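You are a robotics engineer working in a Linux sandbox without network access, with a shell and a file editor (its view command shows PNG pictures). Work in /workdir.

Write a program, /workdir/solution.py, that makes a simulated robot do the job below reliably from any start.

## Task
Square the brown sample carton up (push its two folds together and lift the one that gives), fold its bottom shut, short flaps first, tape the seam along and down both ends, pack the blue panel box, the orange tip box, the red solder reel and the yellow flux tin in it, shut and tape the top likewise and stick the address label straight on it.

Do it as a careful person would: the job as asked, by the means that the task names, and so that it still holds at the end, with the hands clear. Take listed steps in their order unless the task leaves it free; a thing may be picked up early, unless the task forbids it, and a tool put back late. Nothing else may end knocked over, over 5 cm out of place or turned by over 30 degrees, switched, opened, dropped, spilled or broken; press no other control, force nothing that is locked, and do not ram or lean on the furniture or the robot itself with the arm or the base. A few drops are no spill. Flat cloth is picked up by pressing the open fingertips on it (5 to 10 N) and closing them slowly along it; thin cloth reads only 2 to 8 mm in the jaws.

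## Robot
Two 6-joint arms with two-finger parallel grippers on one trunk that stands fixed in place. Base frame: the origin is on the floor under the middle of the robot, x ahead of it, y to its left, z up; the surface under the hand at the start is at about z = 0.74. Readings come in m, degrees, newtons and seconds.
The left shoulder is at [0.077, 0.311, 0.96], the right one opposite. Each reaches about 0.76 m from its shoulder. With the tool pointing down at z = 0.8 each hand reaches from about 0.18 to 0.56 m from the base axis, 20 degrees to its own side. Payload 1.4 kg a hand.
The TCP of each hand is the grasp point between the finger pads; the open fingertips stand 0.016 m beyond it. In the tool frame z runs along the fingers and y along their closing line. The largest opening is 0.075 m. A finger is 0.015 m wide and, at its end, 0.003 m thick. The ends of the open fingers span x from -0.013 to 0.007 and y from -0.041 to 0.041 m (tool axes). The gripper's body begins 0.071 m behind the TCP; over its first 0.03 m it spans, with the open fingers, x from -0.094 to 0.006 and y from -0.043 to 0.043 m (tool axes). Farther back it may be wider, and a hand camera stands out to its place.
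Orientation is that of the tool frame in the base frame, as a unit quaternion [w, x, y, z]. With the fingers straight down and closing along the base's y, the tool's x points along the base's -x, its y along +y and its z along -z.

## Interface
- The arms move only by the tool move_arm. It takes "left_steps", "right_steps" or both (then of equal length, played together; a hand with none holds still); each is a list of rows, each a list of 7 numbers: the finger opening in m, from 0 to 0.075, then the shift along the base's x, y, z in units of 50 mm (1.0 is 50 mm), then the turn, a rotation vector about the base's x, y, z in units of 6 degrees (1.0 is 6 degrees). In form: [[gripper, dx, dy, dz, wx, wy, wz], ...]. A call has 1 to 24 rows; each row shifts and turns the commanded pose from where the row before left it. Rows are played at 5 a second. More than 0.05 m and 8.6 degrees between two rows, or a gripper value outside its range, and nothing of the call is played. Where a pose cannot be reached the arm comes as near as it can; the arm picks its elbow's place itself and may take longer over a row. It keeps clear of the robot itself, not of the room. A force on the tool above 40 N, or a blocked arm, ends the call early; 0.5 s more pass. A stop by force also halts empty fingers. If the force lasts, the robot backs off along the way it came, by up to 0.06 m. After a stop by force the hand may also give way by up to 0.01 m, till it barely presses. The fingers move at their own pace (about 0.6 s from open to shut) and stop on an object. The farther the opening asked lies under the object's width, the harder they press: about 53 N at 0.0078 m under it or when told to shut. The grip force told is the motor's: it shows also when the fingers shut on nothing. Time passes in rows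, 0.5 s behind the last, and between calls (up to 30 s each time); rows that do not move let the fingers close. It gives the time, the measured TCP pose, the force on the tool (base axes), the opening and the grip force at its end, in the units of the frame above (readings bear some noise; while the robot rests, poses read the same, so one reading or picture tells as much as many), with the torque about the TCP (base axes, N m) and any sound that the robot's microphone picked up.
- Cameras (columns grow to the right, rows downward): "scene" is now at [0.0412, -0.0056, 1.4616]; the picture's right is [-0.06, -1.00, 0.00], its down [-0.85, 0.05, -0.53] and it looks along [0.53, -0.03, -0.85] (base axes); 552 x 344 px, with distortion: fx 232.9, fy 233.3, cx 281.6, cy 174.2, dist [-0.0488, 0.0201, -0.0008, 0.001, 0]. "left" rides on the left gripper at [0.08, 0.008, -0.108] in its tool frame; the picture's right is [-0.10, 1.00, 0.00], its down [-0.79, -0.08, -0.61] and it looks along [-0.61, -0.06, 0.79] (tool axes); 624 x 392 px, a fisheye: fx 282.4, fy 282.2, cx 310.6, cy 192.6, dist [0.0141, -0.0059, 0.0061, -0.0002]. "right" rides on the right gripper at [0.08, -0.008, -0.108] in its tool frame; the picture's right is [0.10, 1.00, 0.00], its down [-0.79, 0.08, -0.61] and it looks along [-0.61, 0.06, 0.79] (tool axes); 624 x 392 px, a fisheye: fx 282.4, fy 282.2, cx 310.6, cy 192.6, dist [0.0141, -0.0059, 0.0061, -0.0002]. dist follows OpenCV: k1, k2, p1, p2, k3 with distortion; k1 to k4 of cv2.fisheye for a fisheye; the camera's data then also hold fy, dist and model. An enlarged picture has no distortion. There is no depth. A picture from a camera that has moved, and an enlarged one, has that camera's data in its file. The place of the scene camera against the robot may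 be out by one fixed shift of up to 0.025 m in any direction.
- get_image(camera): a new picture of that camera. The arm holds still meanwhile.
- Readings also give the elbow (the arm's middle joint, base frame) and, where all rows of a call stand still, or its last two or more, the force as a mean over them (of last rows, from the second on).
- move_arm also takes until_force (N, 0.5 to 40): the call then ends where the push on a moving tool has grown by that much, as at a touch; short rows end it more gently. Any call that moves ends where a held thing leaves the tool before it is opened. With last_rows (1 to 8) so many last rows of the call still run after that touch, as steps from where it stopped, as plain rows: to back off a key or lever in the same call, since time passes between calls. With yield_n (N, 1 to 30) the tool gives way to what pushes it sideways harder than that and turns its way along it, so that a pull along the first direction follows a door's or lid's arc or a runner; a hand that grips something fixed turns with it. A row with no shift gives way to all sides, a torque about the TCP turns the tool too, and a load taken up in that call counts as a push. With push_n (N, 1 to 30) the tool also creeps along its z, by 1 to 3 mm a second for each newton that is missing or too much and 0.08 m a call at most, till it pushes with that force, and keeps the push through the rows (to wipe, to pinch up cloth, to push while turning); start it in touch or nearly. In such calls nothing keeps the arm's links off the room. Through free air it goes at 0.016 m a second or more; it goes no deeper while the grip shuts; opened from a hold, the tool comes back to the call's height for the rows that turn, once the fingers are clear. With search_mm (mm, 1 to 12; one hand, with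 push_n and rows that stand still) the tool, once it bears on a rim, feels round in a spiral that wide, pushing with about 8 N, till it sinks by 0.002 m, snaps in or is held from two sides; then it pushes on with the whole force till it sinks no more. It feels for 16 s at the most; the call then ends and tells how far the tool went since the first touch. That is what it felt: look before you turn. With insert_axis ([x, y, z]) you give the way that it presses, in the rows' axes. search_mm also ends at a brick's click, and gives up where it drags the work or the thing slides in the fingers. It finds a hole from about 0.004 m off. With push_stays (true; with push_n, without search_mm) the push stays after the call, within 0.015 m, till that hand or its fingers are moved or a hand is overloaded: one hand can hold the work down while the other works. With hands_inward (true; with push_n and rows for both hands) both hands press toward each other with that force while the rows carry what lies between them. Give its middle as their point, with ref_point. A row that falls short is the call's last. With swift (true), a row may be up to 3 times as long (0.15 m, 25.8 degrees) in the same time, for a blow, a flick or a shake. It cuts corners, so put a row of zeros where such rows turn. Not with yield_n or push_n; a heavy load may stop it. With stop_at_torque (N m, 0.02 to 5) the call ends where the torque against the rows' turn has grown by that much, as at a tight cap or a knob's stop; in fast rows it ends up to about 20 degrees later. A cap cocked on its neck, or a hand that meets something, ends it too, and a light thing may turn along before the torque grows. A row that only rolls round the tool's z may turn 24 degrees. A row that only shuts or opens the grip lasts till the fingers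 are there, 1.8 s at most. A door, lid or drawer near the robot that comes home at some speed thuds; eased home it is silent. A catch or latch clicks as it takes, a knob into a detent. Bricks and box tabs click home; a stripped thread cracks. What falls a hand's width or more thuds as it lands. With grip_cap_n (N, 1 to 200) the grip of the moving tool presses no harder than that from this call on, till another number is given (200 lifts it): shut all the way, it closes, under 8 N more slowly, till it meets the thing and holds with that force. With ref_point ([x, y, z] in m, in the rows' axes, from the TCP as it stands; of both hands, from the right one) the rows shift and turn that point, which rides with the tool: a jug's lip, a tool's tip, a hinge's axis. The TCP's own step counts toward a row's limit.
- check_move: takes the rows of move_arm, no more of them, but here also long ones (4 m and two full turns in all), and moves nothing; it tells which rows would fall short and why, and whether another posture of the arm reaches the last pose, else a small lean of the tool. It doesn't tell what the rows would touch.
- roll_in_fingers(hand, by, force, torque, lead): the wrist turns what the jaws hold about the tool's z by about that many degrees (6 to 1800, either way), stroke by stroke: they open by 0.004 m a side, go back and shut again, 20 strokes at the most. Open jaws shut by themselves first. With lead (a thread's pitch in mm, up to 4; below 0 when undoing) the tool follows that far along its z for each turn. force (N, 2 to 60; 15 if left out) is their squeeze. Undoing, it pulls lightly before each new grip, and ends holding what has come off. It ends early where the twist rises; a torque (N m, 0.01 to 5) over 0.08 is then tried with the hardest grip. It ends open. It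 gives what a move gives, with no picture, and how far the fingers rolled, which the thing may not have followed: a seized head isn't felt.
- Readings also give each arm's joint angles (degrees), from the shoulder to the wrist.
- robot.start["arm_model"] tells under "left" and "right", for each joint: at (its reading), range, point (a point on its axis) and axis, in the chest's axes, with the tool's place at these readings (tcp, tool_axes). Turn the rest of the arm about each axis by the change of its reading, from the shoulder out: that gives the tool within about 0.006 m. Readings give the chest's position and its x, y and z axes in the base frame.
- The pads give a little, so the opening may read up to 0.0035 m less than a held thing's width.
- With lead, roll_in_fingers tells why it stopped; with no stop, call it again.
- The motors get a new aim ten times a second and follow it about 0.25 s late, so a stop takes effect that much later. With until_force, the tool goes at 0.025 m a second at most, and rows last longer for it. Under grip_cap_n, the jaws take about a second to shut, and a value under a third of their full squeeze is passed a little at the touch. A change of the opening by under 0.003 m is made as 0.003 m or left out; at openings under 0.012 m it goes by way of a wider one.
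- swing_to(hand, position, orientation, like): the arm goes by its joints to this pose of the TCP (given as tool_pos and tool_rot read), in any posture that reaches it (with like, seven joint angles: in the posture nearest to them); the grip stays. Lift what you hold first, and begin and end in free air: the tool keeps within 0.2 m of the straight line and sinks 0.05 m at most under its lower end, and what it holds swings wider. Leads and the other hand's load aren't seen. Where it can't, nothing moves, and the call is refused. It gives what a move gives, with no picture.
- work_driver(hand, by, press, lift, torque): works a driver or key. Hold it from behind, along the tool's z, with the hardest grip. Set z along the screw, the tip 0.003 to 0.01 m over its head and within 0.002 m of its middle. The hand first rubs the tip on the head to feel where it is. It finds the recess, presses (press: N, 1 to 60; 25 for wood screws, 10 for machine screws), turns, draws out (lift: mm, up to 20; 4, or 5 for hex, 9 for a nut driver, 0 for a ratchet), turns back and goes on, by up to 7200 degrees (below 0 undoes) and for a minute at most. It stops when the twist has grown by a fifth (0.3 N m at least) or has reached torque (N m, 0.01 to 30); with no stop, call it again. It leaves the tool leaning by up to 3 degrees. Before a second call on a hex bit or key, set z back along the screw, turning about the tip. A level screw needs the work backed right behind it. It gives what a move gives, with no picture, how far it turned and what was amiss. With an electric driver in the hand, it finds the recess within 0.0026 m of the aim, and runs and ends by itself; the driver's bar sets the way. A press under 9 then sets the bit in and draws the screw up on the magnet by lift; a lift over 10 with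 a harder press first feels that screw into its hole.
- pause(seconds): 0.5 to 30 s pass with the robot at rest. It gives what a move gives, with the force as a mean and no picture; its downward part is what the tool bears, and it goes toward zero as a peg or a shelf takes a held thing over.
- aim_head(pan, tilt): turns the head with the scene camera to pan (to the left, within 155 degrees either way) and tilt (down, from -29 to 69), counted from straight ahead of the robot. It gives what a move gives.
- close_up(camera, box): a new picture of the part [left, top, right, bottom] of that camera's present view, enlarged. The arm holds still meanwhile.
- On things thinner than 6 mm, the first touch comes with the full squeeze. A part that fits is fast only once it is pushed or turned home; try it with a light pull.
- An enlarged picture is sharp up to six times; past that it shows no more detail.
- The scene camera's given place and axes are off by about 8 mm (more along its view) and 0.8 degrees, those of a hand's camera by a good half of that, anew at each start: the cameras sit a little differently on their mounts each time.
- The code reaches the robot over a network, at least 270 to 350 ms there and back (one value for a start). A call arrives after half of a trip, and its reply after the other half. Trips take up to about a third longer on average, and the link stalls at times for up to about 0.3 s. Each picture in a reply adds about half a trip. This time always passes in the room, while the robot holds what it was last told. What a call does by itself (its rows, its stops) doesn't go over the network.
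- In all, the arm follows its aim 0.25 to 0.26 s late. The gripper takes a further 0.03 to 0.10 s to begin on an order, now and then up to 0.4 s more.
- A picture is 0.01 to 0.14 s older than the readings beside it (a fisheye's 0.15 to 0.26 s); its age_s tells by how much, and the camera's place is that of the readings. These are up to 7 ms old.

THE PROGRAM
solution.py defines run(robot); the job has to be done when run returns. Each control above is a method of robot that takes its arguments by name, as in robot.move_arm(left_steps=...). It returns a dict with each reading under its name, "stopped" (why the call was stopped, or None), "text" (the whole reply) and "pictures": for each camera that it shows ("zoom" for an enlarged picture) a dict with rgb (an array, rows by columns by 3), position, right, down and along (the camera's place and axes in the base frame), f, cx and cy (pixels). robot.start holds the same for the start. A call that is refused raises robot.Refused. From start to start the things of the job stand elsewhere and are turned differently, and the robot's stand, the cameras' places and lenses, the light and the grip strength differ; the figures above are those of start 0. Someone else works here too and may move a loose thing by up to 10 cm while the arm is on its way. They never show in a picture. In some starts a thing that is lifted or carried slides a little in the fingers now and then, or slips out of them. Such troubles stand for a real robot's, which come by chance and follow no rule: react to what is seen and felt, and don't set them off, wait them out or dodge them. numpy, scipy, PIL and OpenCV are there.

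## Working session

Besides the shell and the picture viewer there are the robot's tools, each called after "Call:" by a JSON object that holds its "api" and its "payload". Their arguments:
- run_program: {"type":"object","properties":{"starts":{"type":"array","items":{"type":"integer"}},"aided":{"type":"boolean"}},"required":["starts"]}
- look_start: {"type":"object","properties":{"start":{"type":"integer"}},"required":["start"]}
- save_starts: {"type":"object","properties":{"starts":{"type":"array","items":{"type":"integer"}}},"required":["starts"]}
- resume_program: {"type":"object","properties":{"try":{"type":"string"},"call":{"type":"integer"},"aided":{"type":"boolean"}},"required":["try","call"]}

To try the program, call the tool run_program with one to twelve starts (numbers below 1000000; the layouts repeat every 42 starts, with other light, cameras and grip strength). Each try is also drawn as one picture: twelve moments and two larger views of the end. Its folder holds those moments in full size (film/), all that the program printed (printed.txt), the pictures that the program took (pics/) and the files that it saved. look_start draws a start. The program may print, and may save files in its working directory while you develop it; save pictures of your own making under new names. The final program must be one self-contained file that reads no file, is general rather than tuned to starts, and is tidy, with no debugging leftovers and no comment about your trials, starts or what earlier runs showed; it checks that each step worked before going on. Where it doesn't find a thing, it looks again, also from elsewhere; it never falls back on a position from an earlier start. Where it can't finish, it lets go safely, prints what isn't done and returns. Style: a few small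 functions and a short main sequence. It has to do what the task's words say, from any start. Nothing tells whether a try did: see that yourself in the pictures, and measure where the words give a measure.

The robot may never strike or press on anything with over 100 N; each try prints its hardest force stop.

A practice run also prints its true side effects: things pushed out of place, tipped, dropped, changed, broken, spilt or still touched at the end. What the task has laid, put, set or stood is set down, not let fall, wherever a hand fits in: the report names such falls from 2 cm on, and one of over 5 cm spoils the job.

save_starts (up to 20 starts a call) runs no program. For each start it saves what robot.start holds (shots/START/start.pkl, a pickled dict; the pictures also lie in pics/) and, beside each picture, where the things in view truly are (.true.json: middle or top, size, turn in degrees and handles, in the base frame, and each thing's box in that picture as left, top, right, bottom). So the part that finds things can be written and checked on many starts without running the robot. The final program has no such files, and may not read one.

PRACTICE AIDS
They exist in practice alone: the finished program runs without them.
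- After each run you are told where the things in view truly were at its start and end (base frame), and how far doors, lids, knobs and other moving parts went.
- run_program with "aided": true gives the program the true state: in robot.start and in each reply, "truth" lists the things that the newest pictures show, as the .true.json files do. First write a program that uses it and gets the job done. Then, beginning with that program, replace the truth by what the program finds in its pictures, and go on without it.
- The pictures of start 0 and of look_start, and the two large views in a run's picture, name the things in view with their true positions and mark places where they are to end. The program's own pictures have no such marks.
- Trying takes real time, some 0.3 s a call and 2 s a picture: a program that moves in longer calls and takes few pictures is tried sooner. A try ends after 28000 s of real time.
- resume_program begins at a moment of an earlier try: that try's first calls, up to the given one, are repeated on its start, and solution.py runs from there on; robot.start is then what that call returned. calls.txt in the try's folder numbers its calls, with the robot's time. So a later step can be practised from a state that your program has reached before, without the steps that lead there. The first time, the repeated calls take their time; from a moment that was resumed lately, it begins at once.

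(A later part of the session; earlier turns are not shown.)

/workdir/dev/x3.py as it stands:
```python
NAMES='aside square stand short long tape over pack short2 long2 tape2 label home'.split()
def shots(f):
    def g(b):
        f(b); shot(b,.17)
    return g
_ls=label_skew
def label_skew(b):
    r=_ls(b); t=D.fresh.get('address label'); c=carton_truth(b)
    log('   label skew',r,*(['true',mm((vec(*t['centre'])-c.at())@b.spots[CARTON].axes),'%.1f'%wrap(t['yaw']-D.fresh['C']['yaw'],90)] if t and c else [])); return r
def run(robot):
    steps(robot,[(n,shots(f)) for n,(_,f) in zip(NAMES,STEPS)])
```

```bash
cd /workdir && cat src/l_label.py && cat dev/dbg.py
```

```text
# ---------------------------------------------------------------- the address label

LABEL_BALLS = beads((.025, 0, 0), (.07, 0, 0), .03, 3)
RAILS = np.vstack([beads((-.01, y, -.085), (-.07, y, -.085), .02, 3) for y in (-.056, .056)])   # of the open fingers
LABEL_END, LABEL_BEND = -.083, .035             # its free end on the feeder, and how far from there it bends


def label_hold(side, swing):
    """Fingers on both faces of the label's free end, swung to one side; the label runs along x from their tips."""
    axes = spin(2, swing) @ frame(X, side * Y)
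    return Hold(-axes @ TIP, axes)


def pinching(hold, label, slope, x, z, grip=0.):
    """The lower fingertip at this place over the label's middle line, with the free end bent up by the slope."""
    return {'left': hold.aim(label.at(x, 0, z), label.axes @ spin(1, slope), -grip / 2 * Z, grip)}


def scooping(bench, feeder):
    """The left hand's stages that scoop the label's free end up and peel it off, their score, and the hold."""
    def way(hand, slope, side, swing):
        deep = .075 * cos(slope) - .003 - .007 * abs(sin(swing))
        start = -.014 + deep * cos(slope) / sin(slope)
        bend = LABEL_BEND - .018 * cos(slope)
        return [pinching(label_hold(side, swing), feeder.shifted(0, LABEL_END, 90), slope, x, Feeder.size[2] + z, grip)[hand]
                for x, z, grip in ((start - .01, .05, .075), (-.016, .006, .075), (start, -deep, .075),
                                   (start + .018, -.5 * deep, .055), (bend - .006, .002, .03), (bend - .003, .012, .012),
                                   (bend, .018 * sin(slope), 0), (bend, .04, 0), (bend + .02, .12, 0))]

    obstacles = bench.obstacles(FEEDER) + [TRUNK[0]._replace(middle=TRUNK[0].middle + .1 * Y)]     # not round the trunk's end
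    style, score = easiest('left', way, obstacles, (55, 62, 69), (-1, 1), (0, -14, 14, -28, 28), load=RAILS)
    return [{'left': aim} for aim in way('left', *style)], score, label_hold(*style[1:])


def veered(feeder, angle):
    """Where the feeder gets to as a push on the front of one side turns it by this angle."""
    return feeder.shifted(.1 * sin(angle), .1 * (1 - cos(angle)), angle)


def push_feeder(bench, goal):
    """Pushes on the front of one side, which turns the feeder as it goes, and takes that place toward the goal."""
    def plan(spot):
        def way(hand, lean, turn):
            inward = sense * spot.axes[:, 0]
            aim = touching(spot.at(*place), leaning(spin(2, turn) @ inward, 0, inward, lean), inward)
            shift = goal.at(*place) - aim.point
            return [aim.moved(.06 * Z - .02 * inward), aim.moved(-.014 * inward), aim.pressing(4 * inward),
                    aim.moved(shift / max(1, norm(shift) / .075))]
        return either(way, bench.obstacles(FEEDER), (20, 10, 0), (0, 20, -20, 45, -45), hands=['left'])[0]

    arms, start = bench.arms, bench.spots[FEEDER]
    sense = np.sign((goal.at() - start.at()) @ start.axes[:, 0])
    place = vec(-.06 * sense, -.035, .04)
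    near, touch, end = (stage['left'] for stage in bench.approach(FEEDER, plan))
    arms.follow({'left': near}, within=.003)
    arms.shove('left', touch, end.point - touch.point)
    arms.withdraw('left')
    bench.spots[FEEDER] = start.toward(goal, norm(end.point - touch.point) / norm(goal.at(*place) - touch.point))
    bench.park()
    bench.find(FEEDER)


def peel_label(bench):
    """Feels for the feeder's top with the upper finger, then pinches the label's free end and peels it off."""
    arms = bench.arms
    near, down, *rest = (stage['left'] for stage in bench.approach(FEEDER, lambda spot: scooping(bench, spot)[0]))
    arms.follow({'left': near}, {'left': down}, within=.002)
    error = arms.feel('left', down.moved(-.003 * Z).pressing(-4 * Z))
    arms.follow({'left': down.moved(error)}, within=.002, tries=4)
    for aim in rest:
        arms.glide({'left': aim.moved(error)}, step=.005)


def label_place(spot):
    return spot.shifted(0, -.037)


def label_edge(bench, spot, height):
    """The middle of the far edge of the label that reaches out from this spot, in the last enlarged view; or None."""
    view = bench.detail
    x, y, _ = ((np.vstack([spot.at(), *view.blobs('white', TABLE + height)]) - spot.at()) @ spot.axes).T
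    near = (abs(x - .045) < .06) & (abs(y) < .052)
    if near.sum() > 500:
        far = np.percentile(x[near], 99)
        edge = spot.shifted(far, np.mean(np.percentile(y[near & (x > far - .012)], (2, 98))))
        return edge.shifted(turn=view.edge_turn('white', edge.at(z=height), .027 * spot.axes[:, 1], spot.axes[:, 0]) or 0)


def label_in_hand(bench, hold):
    """Shows the label over its place to the scene camera. Returns the hold as it is seen to be, or None."""
    def plan(spot):
        return [pinching(hold, Spot(.38, spot.y + .24, -20), 45, 0, .24), pinching(hold, label_place(spot), 20, -.025, height)]

    height = bench.kinds[CARTON].rim + .09
    stage, = bench.approach(CARTON, plan)
    bench.go(stage)
    bench.arms.follow(stage, within=.002)
    shown = label_place(bench.spots[CARTON]).shifted(-.025)
    bench.close(shown.at(.03, 0, height), .1)
    if edge := label_edge(bench, shown, height - .022):         # it droops
        aside, turn = (edge.shifted(-.065).at() - shown.at()) @ shown.axes[:, 1], shown.axes @ edge.axes.T
        return Hold(turn @ (hold.tcp - aside * Y), turn @ hold.axes)


def veer_needed(bench):
    """How far the feeder has to be turned for the hand to get at the label; it may stand too near the trunk."""
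    return max((0, 20, -20, 30, -30, 40, -40, 50, -50, 60, -60),
               key=lambda angle: min(scooping(bench, veered(bench.spots[FEEDER], angle))[1], .45) - abs(angle) / 200)


def take_label(bench):
    """Takes the label off its feeder, and returns the hold on it."""
    for _ in range(4):
        if angle := veer_needed(bench):
            push_feeder(bench, veered(bench.spots[FEEDER], np.clip(angle, -30, 30)))
    for _ in range(4):
        hold = scooping(bench, bench.spots[FEEDER])[2]
        peel_label(bench)
        bench.arms.load['left'] = hold.load(LABEL_BALLS)
        if hold := label_in_hand(bench, hold):
            bench.kinds[FEEDER] = Feeder(loaded=False)
            return hold
        del bench.arms.load['left']
        bench.find(FEEDER)
    raise Trouble('the label does not come off its feeder')


def laying(bench, hold):
    """The stages that lay the held label on a long flap, its far end first."""
    return [pinching(hold, label_place(bench.spots[CARTON]), 45, x, bench.kinds[CARTON].rim + z)
            for x, z in ((.009, .114), (.009, .089), (.009, .07), (-.001, .049), (-.013, .02))]


def pressing_label(bench, x):
    """The right fingertips come down on the label at this place along it."""
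    label = label_place(bench.spots[CARTON])
    aim = Aim(label.at(x, 0, bench.kinds[CARTON].rim + .004), leaning(label.axes[:, 0], 30), .036, TIP + .006 * X)
    return [{'right': aim.moved(.014 * Z)}, {'right': aim.pressing(-6 * Z)}]


def label_skew(bench):
    """How far the label on the carton is turned against the seam."""
    spot = bench.find(CARTON)
    if edge := label_edge(bench, label_place(spot).shifted(-.03), bench.kinds[CARTON].rim + .001):
        return edge.yaw - spot.yaw
    raise Trouble('the label is not on the carton')


def stick_label(bench):
    """The right hand holds the label down while the left one lets go of it, and then presses it on all along."""
    arms = bench.arms
    home = bench.find(FEEDER)
    bench.furniture.append(veered(home, veer_needed(bench)).block(*Feeder.size))    # the carton is to keep off there
    bring(bench, -45, within=.035)
    bench.furniture.pop()
    bench.park()
    hold = take_label(bench)
    arms.follow(*laying(bench, hold), within=.003, step=.006)
    del arms.load['left']
    ahead, stages = bench.spots[CARTON].axes[:, 0], pressing_label(bench, .036)
    bench.go({'right': stages[0]['right'].moved(.03 * Z + .02 * ahead)})
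    arms.follow(*stages)
    arms.grip('left', .016)
    arms.glide({'left': arms.aim['left'].moved(.02 * Z - .05 * ahead)}, step=.005)
    arms.withdraw('left', back=.08)
    for x in (.015, -.005, -.025, -.04):
        arms.glide({'right': arms.aim['right'].pressing(NONE).moved(.014 * Z)})
        arms.follow(*pressing_label(bench, x), tries=2)
    arms.withdraw('right', back=.06)
    bench.park()
    for _ in range(4):
        if abs((home.at() - bench.spots[FEEDER].at()) @ bench.spots[FEEDER].axes[:, 0]) > .015:
            push_feeder(bench, home)
    if abs(label_skew(bench)) > 6:
        raise Trouble('the label is stuck on askew')


# ---- development hooks
import pickle, time, traceback
np.set_printoptions(precision=4, suppress=True, linewidth=220)
class D: n=0; warn=0; truth={}; fresh={}; pics=[]; hist={}; t=0; keep=0; tag=''
def log(*a):
    s=' '.join(str(np.round(x,4)) if isinstance(x,(np.ndarray,float)) else '(%.3f,%.3f,%.0f,%.0f)'%x if isinstance(x,Spot) else str(x) for x in a)
    open('log.txt','a').write(s+'\n')
def mm(v): return np.round(np.asarray(v)*1000).astype(int)
_call=Arms.call
def call(s,name,**k):
    r=_call(s,name,**k); D.n+=1; D.t=r.get('t',D.t)
    T={t['name'].replace('brown sample carton','C'):t for t in r.get('truth',[])}
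    if r.get('pictures'):
        D.fresh=T; D.truth.update(T)
        if D.keep:
            for pic in r['pictures'].values(): D.pics.append(dict(n=D.n,tag=D.tag,pic=pic,truth=T,reading={k:v for k,v in s.reading.items() if k not in('pictures','text','truth','arm_model')}))
    extra=[l for l in r['text'].split('\n') if not l.startswith(('left_','right_','chest','head','t: ','left joints','right joints','truth','stops so far','hardest press'))]
    if extra and name not in('close_up','get_image') and extra!=['heard: rip']: D.warn+=1; D.warn<40 and log('  !',D.n,name,str(extra).replace('; the commanded pose is now the measured one','').replace(' (the readings are from after the stop)','').replace(', approached as far as the arm can','')[:200])
    return r
Arms.call=call
def st(a,tag=''):
    o=[f'#{D.n} t={D.t}',tag]
    for h in SIDE:
        if h in a.aim: o+=[h[0].upper(),mm(a.point(h,a.aim[h].at)),'e',mm(a.point(h,a.aim[h].at)-a.aim[h].point),'F',np.round(a.reading[h+'_ft_force']).astype(int),'w',a.width(h)]
    log(*o)
def ct():
    c=D.fresh.get('C'); o=[]
    if c: o+=['C',c['centre'],c['yaw'],c['tilt']]
    o+=[''.join(w[0] for w in k.split()[1:])+'=%d'%t['now'] for k,t in sorted(D.fresh.items()) if 'now' in t]
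    log('    true',*o)
def dump(): pickle.dump(D.pics,open('pics.pkl','wb'))
def true_spot(name,T=None):
    T=T or D.truth; t=T.get({CARTON:'C',GUN:'red tape gun'}.get(name,name))
    if not t: return None
    s=Spot(*t['centre'][:2],t['yaw'])
    return s.shifted(.075) if name==CARTON else s
def errors(b):
    o=[]
    for n,s in b.spots.items():
        t=true_spot(n); p=b.kinds[n].period
        o.append(n.split()[-1]+(' ?' if not t else ' %d,%d,%d'%(*mm(s.at()-t.at())[:2],wrap(s.yaw-t.yaw,p) if p else 0)))
    return ' | '.join(o)
def mark(b,name):
    a=b.arms; robot=a.robot; a.robot=None; a.reading={k:v for k,v in a.reading.items() if k not in('pictures','truth','arm_model')}
    w=b.whole; keep=w.colour,w.picture; w.hue=None; w.colour=np.zeros(w.colour.shape,np.uint8); w.picture={k:v for k,v in w.picture.items() if k!='rgb'}
    det=b.__dict__.pop('detail',None)
    import io,zlib
    class P(pickle.Pickler):
        def persistent_id(s,o): return o.__name__ if isinstance(o,type) and globals().get(o.__name__) is o else None
    f=io.BytesIO(); P(f).dump((D.n,b)); D.hist[name]=(D.n,zlib.compress(f.getvalue())); a.robot=robot; w.colour,w.picture=keep; b.detail=det
    pickle.dump(D.hist,open('state.pkl','wb')); log('== %s  call %d  t=%.0f'%(name,D.n,D.t))
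def unmark(blob,robot=None):
    import io,zlib
    class U(pickle.Unpickler):
        def persistent_load(s,n): return globals()[n]
    D.n,b=U(io.BytesIO(zlib.decompress(blob))).load(); b.arms.robot=robot; return b
def carton_truth(b):
    T=D.fresh; k=b.kinds[CARTON]; c=T.get('C')
    if not c: return None
    if isinstance(k,Flat): return true_spot(CARTON,T)
    if isinstance(k,Tube): return Spot(*c['centre'][:2],c['yaw'])
    t=T.get('C inside')
    if k is LYING or k==LYING: return Spot(*c['centre'][:2],wrap(c['yaw']+90,180)-90).shifted(0,-.0375)
    if 'C left wall' in T and 'C right wall' in T:
        l,r=vec(*T['C left wall']['centre']),vec(*T['C right wall']['centre']); return Spot(*((l+r)/2)[:2],angle_of(*(r-l)[:2]))
    if t: return Spot(*t['top'][:2],t['yaw'])
_find=Bench.find
def find(b,name):
    s=_find(b,name); t=carton_truth(b) if name==CARTON else true_spot(name,D.fresh); p=b.kinds[name].period
    o=['#%d t=%.0f'%(D.n,D.t),'find',name.split()[-1],'(%.3f,%.3f,%.0f,%.0f)'%s,'m%.2f'%b.misfit]
    if t: o+=['err %d,%d,%d'%(*mm(s.at()-t.at())[:2],wrap(s.yaw-t.yaw,p) if p else 0)]
    if name==CARTON and D.fresh: o+=['tilt',D.fresh.get('C',{}).get('tilt')]+[''.join(w[0] for w in k.split()[1:])+'=%d'%t['now'] for k,t in sorted(D.fresh.items()) if 'now' in t]
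    log(*o); return s
Bench.find=find
_match=Bench.match
def match(b,name,*a):
    s=_match(b,name,*a)
    if s is None: log('   no match',name,'m%.2f'%b.misfit)
    return s
Bench.match=match
def V(f,v=1):
    def g(b):
        D.verbose=v
        try: f(b)
        finally: D.verbose=0
    return g
_together=together
def together(way,*a,**k):
    r=_together(way,*a,**k)
    if r[1]<.4 and 'at_folds' not in way.__qualname__: log('  low comfort',way.__qualname__.split('.')[0],'%.2f'%r[1])
    return r
_either=either
def either(way,*a,**k):
    r=_either(way,*a,**k)
    if r[1]<.4 and 'grasping' not in way.__qualname__: log('  low comfort',way.__qualname__.split('.')[0],'%.2f'%r[1])
    return r
def peek(b,tag='',point=None,half=.19):
    b.close(b.spots[CARTON].at(z=.1) if point is None else point,half); st(b.arms,tag); ct()
RESUME=None
def steps(robot,STEPS):
    import base64
    global RESUME
    t=time.time(); b=None; names=[n for n,_ in STEPS]
    try:
        if RESUME:
            def off(e):
                r=unmark(base64.b64decode(e[1])).arms.reading
                return sum(norm(vec(*r[k])-robot.start[k]) for k in('left_tool_pos','right_tool_pos'))+1e-4*abs(r['t']-robot.start.get('t',0))
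            RESUME=min(RESUME,key=off)
            b=unmark(base64.b64decode(RESUME[1]),robot); b.arms.reading={**b.arms.reading,**robot.start}; STEPS=STEPS[names.index(RESUME[0])+1:] if RESUME[0] in names else STEPS
        else: b=Bench(Arms(robot)); b.calibrate(); b.survey(); log(b.fix,'edges',mm([b.near,b.back,b.left,b.right])); mark(b,'survey')
        for name,f in STEPS:
            D.tag=name; D.b=b; f(b); mark(b,name)
    except Exception: log(traceback.format_exc()[-700:])
    log('real %.0f sim %.0f calls %d'%(time.time()-t,D.t,D.n)); dump()
def why(hand,aims,obstacles,load=None):
    c=comfort(hand,aims,obstacles,load); i=int(c.argmin()); aim=aims[i]; q=joints(hand,aim); m=np.minimum(q-LOW,HIGH-q)
    if m.min()/14<=c[i]+1e-6: return '%s[%d] %.2f J%d=%.0f'%(hand[0],i,c[i],m.argmin()+1,q[m.argmin()])
    best=min(obstacles+TRUNK,key=lambda box: comfort(hand,[aim],[box],load)[0]+1e-6*(box is not TRUNK[0])); tool=hand_balls(aim.grip)
    if load is not None: tool=np.vstack([tool,load])
    B=arm_balls(hand,q,tool); g=best.gap(B); k=int((g+np.r_[np.full(13,-.03),-np.minimum(.2*(TIP[2]-tool[:,2]),.022)]).argmin())
    return '%s[%d] %.2f %s gap %d to %s'%(hand[0],i,c[i],'link%d'%k if k<13 else 'tool%s'%mm(tool[k-13,:3]),g[k]*1000,mm(best.middle))
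_glide=Arms.glide
def glide(a,*S,**k):
    if D.split and len(S)>1: return all([glide(a,s,**k) for s in S])
    r=_glide(a,*S,**k); s=S[-1]
    if D.verbose>1: D.b.close(D.b.spots[CARTON].at(z=.08),.2)
    if D.verbose:
        o=['#%d'%D.n]
        for h in s: o+=[h[0].upper(),mm(a.point(h,s[h].at)-s[h].point),np.round(a.reading[h+'_ft_force']).astype(int),'w%d'%(a.width(h)*1000)]
        for h in s if D.joints else (): o+=['q',np.round(joints(h,s[h])).astype(int),np.round(np.delete(a.reading[h+'_joint angles'],2)).astype(int),'lead',np.round(a.lead[h],1)]
        if D.verbose>1: o+=[mm(D.fresh.get('C',{}).get('centre',[0,0])[:2]),D.fresh.get('C',{}).get('yaw'),D.fresh.get('C',{}).get('tilt')]+[''.join(w[0] for w in k.split()[1:])+'=%d'%t['now'] for k,t in sorted(D.fresh.items()) if 'now' in t and abs(t['now'])>1.5]
        if D.zs: o+=['%s=%d'%(''.join(w[0] for w in k.split()),round(t['centre'][2]*1000-740)) for k,t in sorted(D.fresh.items()) if k.startswith('C ') and 'centre' in t]
        log(*o)
    return r
Arms.glide=glide; D.verbose=0; D.joints=0; D.split=0; D.zs=0
def overlay(view,looks,name):
    im=view.picture['rgb'][...,::-1].copy()
    for c,solids in looks:
        for s in solids: cv2.polylines(im,[cv2.convexHull(view.project(s).astype(np.int32))],True,(0,255,0),1)
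    cv2.imwrite(name,im)
_fit=View.fit
def fit(v,looks,*a):
    r=_fit(v,looks,*a)
    if 'roller_error' in looks.__qualname__: overlay(v,looks(r),'ov%d.png'%D.n); log('   roller',mm(r[:2]),r[2])
    return r
View.fit=fit
def flip(b): b.spots[CARTON]=b.spots[CARTON].shifted(turn=-180)
def shot(b,half=.13): b.close(b.spots[CARTON].at(z=.12),half); cv2.imwrite('shot%d.png'%D.n,b.detail.picture['rgb'][...,::-1])
_unmark=unmark
def unmark(blob,robot=None):
    b=_unmark(blob,robot)
    b.kinds.update({k:v for k,v in ITEMS.items()})
    if robot and not hasattr(b,'drawings'):
        b.arms.reading={**b.arms.reading,**robot.start}; b.kinds[GUN]=Gun(); b.gun_rest=b.spots.get(GUN)
        b.drawings=[1.2*p-.2*p.mean(0) for p in b.wide().blobs('card tape orange',TABLE,[Spot(b.back-.5,0,0).block(1,2,0).corners()])]
    if robot and not hasattr(b,'tables'):
        b.tables={'scene':b.table,**{h:table_colour(robot.get_image(camera=h)['pictures'][h]) for h in SIDE}}; D.n+=2
    return b
_m2=Bench.match
def m2(b,name,view,g):
    s=_m2(b,name,view,g)
    if view.fisheye:
        overlay(view,b.kinds[name].looks(s or g[0]),'ov%d.png'%D.n)
        if s: log('   hand sees',name.split()[0],mm(s.at()-g[0].at())[:2],'%.0f m%.2f'%(s.yaw-g[0].yaw,b.misfit))
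    return s
Bench.match=m2
_lic=lies_in_carton
def lies_in_carton(b,h,name):
    r=_lic(b,h,name); t=D.fresh.get(name); sp=b.spots[CARTON]
    log('   in carton',name.split()[0],r,*([mm((vec(*t['centre'])-sp.at())@sp.axes),'yaw %.0f'%wrap(t['yaw']-sp.yaw,180),'tilt',t.get('tilt')] if t else [])); return r
_taped=taped
def taped(b):
    r=_taped(b); sp=b.spots[CARTON]; v=b.detail
    log('   taped',r,[int(100*min(norm(v.hue_at([on_top(b,sp,x,y)])-v.hue_at([on_top(b,sp,x,s) for s in(-.05,.05)])) for y in(-.011,.011))) for x in np.linspace(-.1,.1,11)]); return r
_g2=Arms.glide
def g2(a,*S,**k):
    n=len(a.sounds); r=_g2(a,*S,**k)
    if D.roll and 'right' in S[-1]:
        aim=S[-1]['right']; sp=D.b.spots[CARTON]; o=on_top(D.b,sp); A=sp.axes; x=[]
        if D.roll>1:
            D.b.close(sp.at(.1,0,D.b.kinds[CARTON].rim),.09); cv2.imwrite('r%d.png'%D.n,D.b.detail.picture['rgb'][...,::-1]); c=carton_truth(D.b); g=D.fresh.get('red tape gun')
            x=['C',mm((c.at()-sp.at())@A)[:2] if c else '','G',mm((vec(*g['centre'])-o)@A) if g else '']
        log('#%d'%D.n,'aim',mm((aim.point-o)@A),'at',mm((a.point('right',aim.at)-o)@A),'F',np.round(vec(*a.reading['right_ft_force'])@A).astype(int),a.sounds[n:].replace('heard: ',''),*x)
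    return r
Arms.glide=g2; D.roll=0; D.rollv=0
_rt=roll_tape
def roll_tape(b,s):
    D.roll=D.rollv
    try: return _rt(b,s)
    finally: D.roll=0
_print=print
def print(*a): log('  PRINT',*a); _print(*a)
_hs=handle_seen
def handle_seen(b,s):
    r=_hs(b,s); log('   handle seen',mm((r.at()-s.at())@s.axes)[1]); return r
_sc=scooping
def scooping(b,f):
    r=_sc(b,f)
    if f is not b.spots[FEEDER]: return r
    pass; a=r[0][2]['left'].axes; log('   scoop %.2f'%r[1],'slope %.0f'%np.degrees(np.arccos(abs(a[2,1]))),np.round(r[2].axes[:,(0,2)].T,1)[:,:2].ravel()); return r
_hl=label_in_hand
def label_in_hand(b,h):
    r=_hl(b,h); t=D.fresh.get('address label',{}); cv2.imwrite('label%d.png'%D.n,b.detail.picture['rgb'][...,::-1])
    log('   label skew in hand',r and (np.round(np.degrees(rotvec(h.axes@r.axes.T))[2],1),mm((h.tcp+h.axes@TIP)-(r.tcp+r.axes@TIP))[1]),t.get('centre'),t.get('yaw',0)+135,t.get('tilt')); return r
_ffg=find_fallen_gun
def find_fallen_gun(b):
    _ffg(b); t=D.fresh.get('red tape gun',{}); log('   PRINT fallen gun',b.kinds[GUN],b.spots[GUN],t.get('centre'),t.get('yaw'),t.get('tilt'))
    cv2.imwrite('gun%d.png'%D.n,b.detail.picture['rgb'][...,::-1])
_sh=shear
def shear(b,s):
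    r=_sh(b,s); log('   shear %.1f'%r); return r
```

```bash
cd /workdir && dev/mk dev/dbg.py dev/x3.py
```

```text
22:23:54
```

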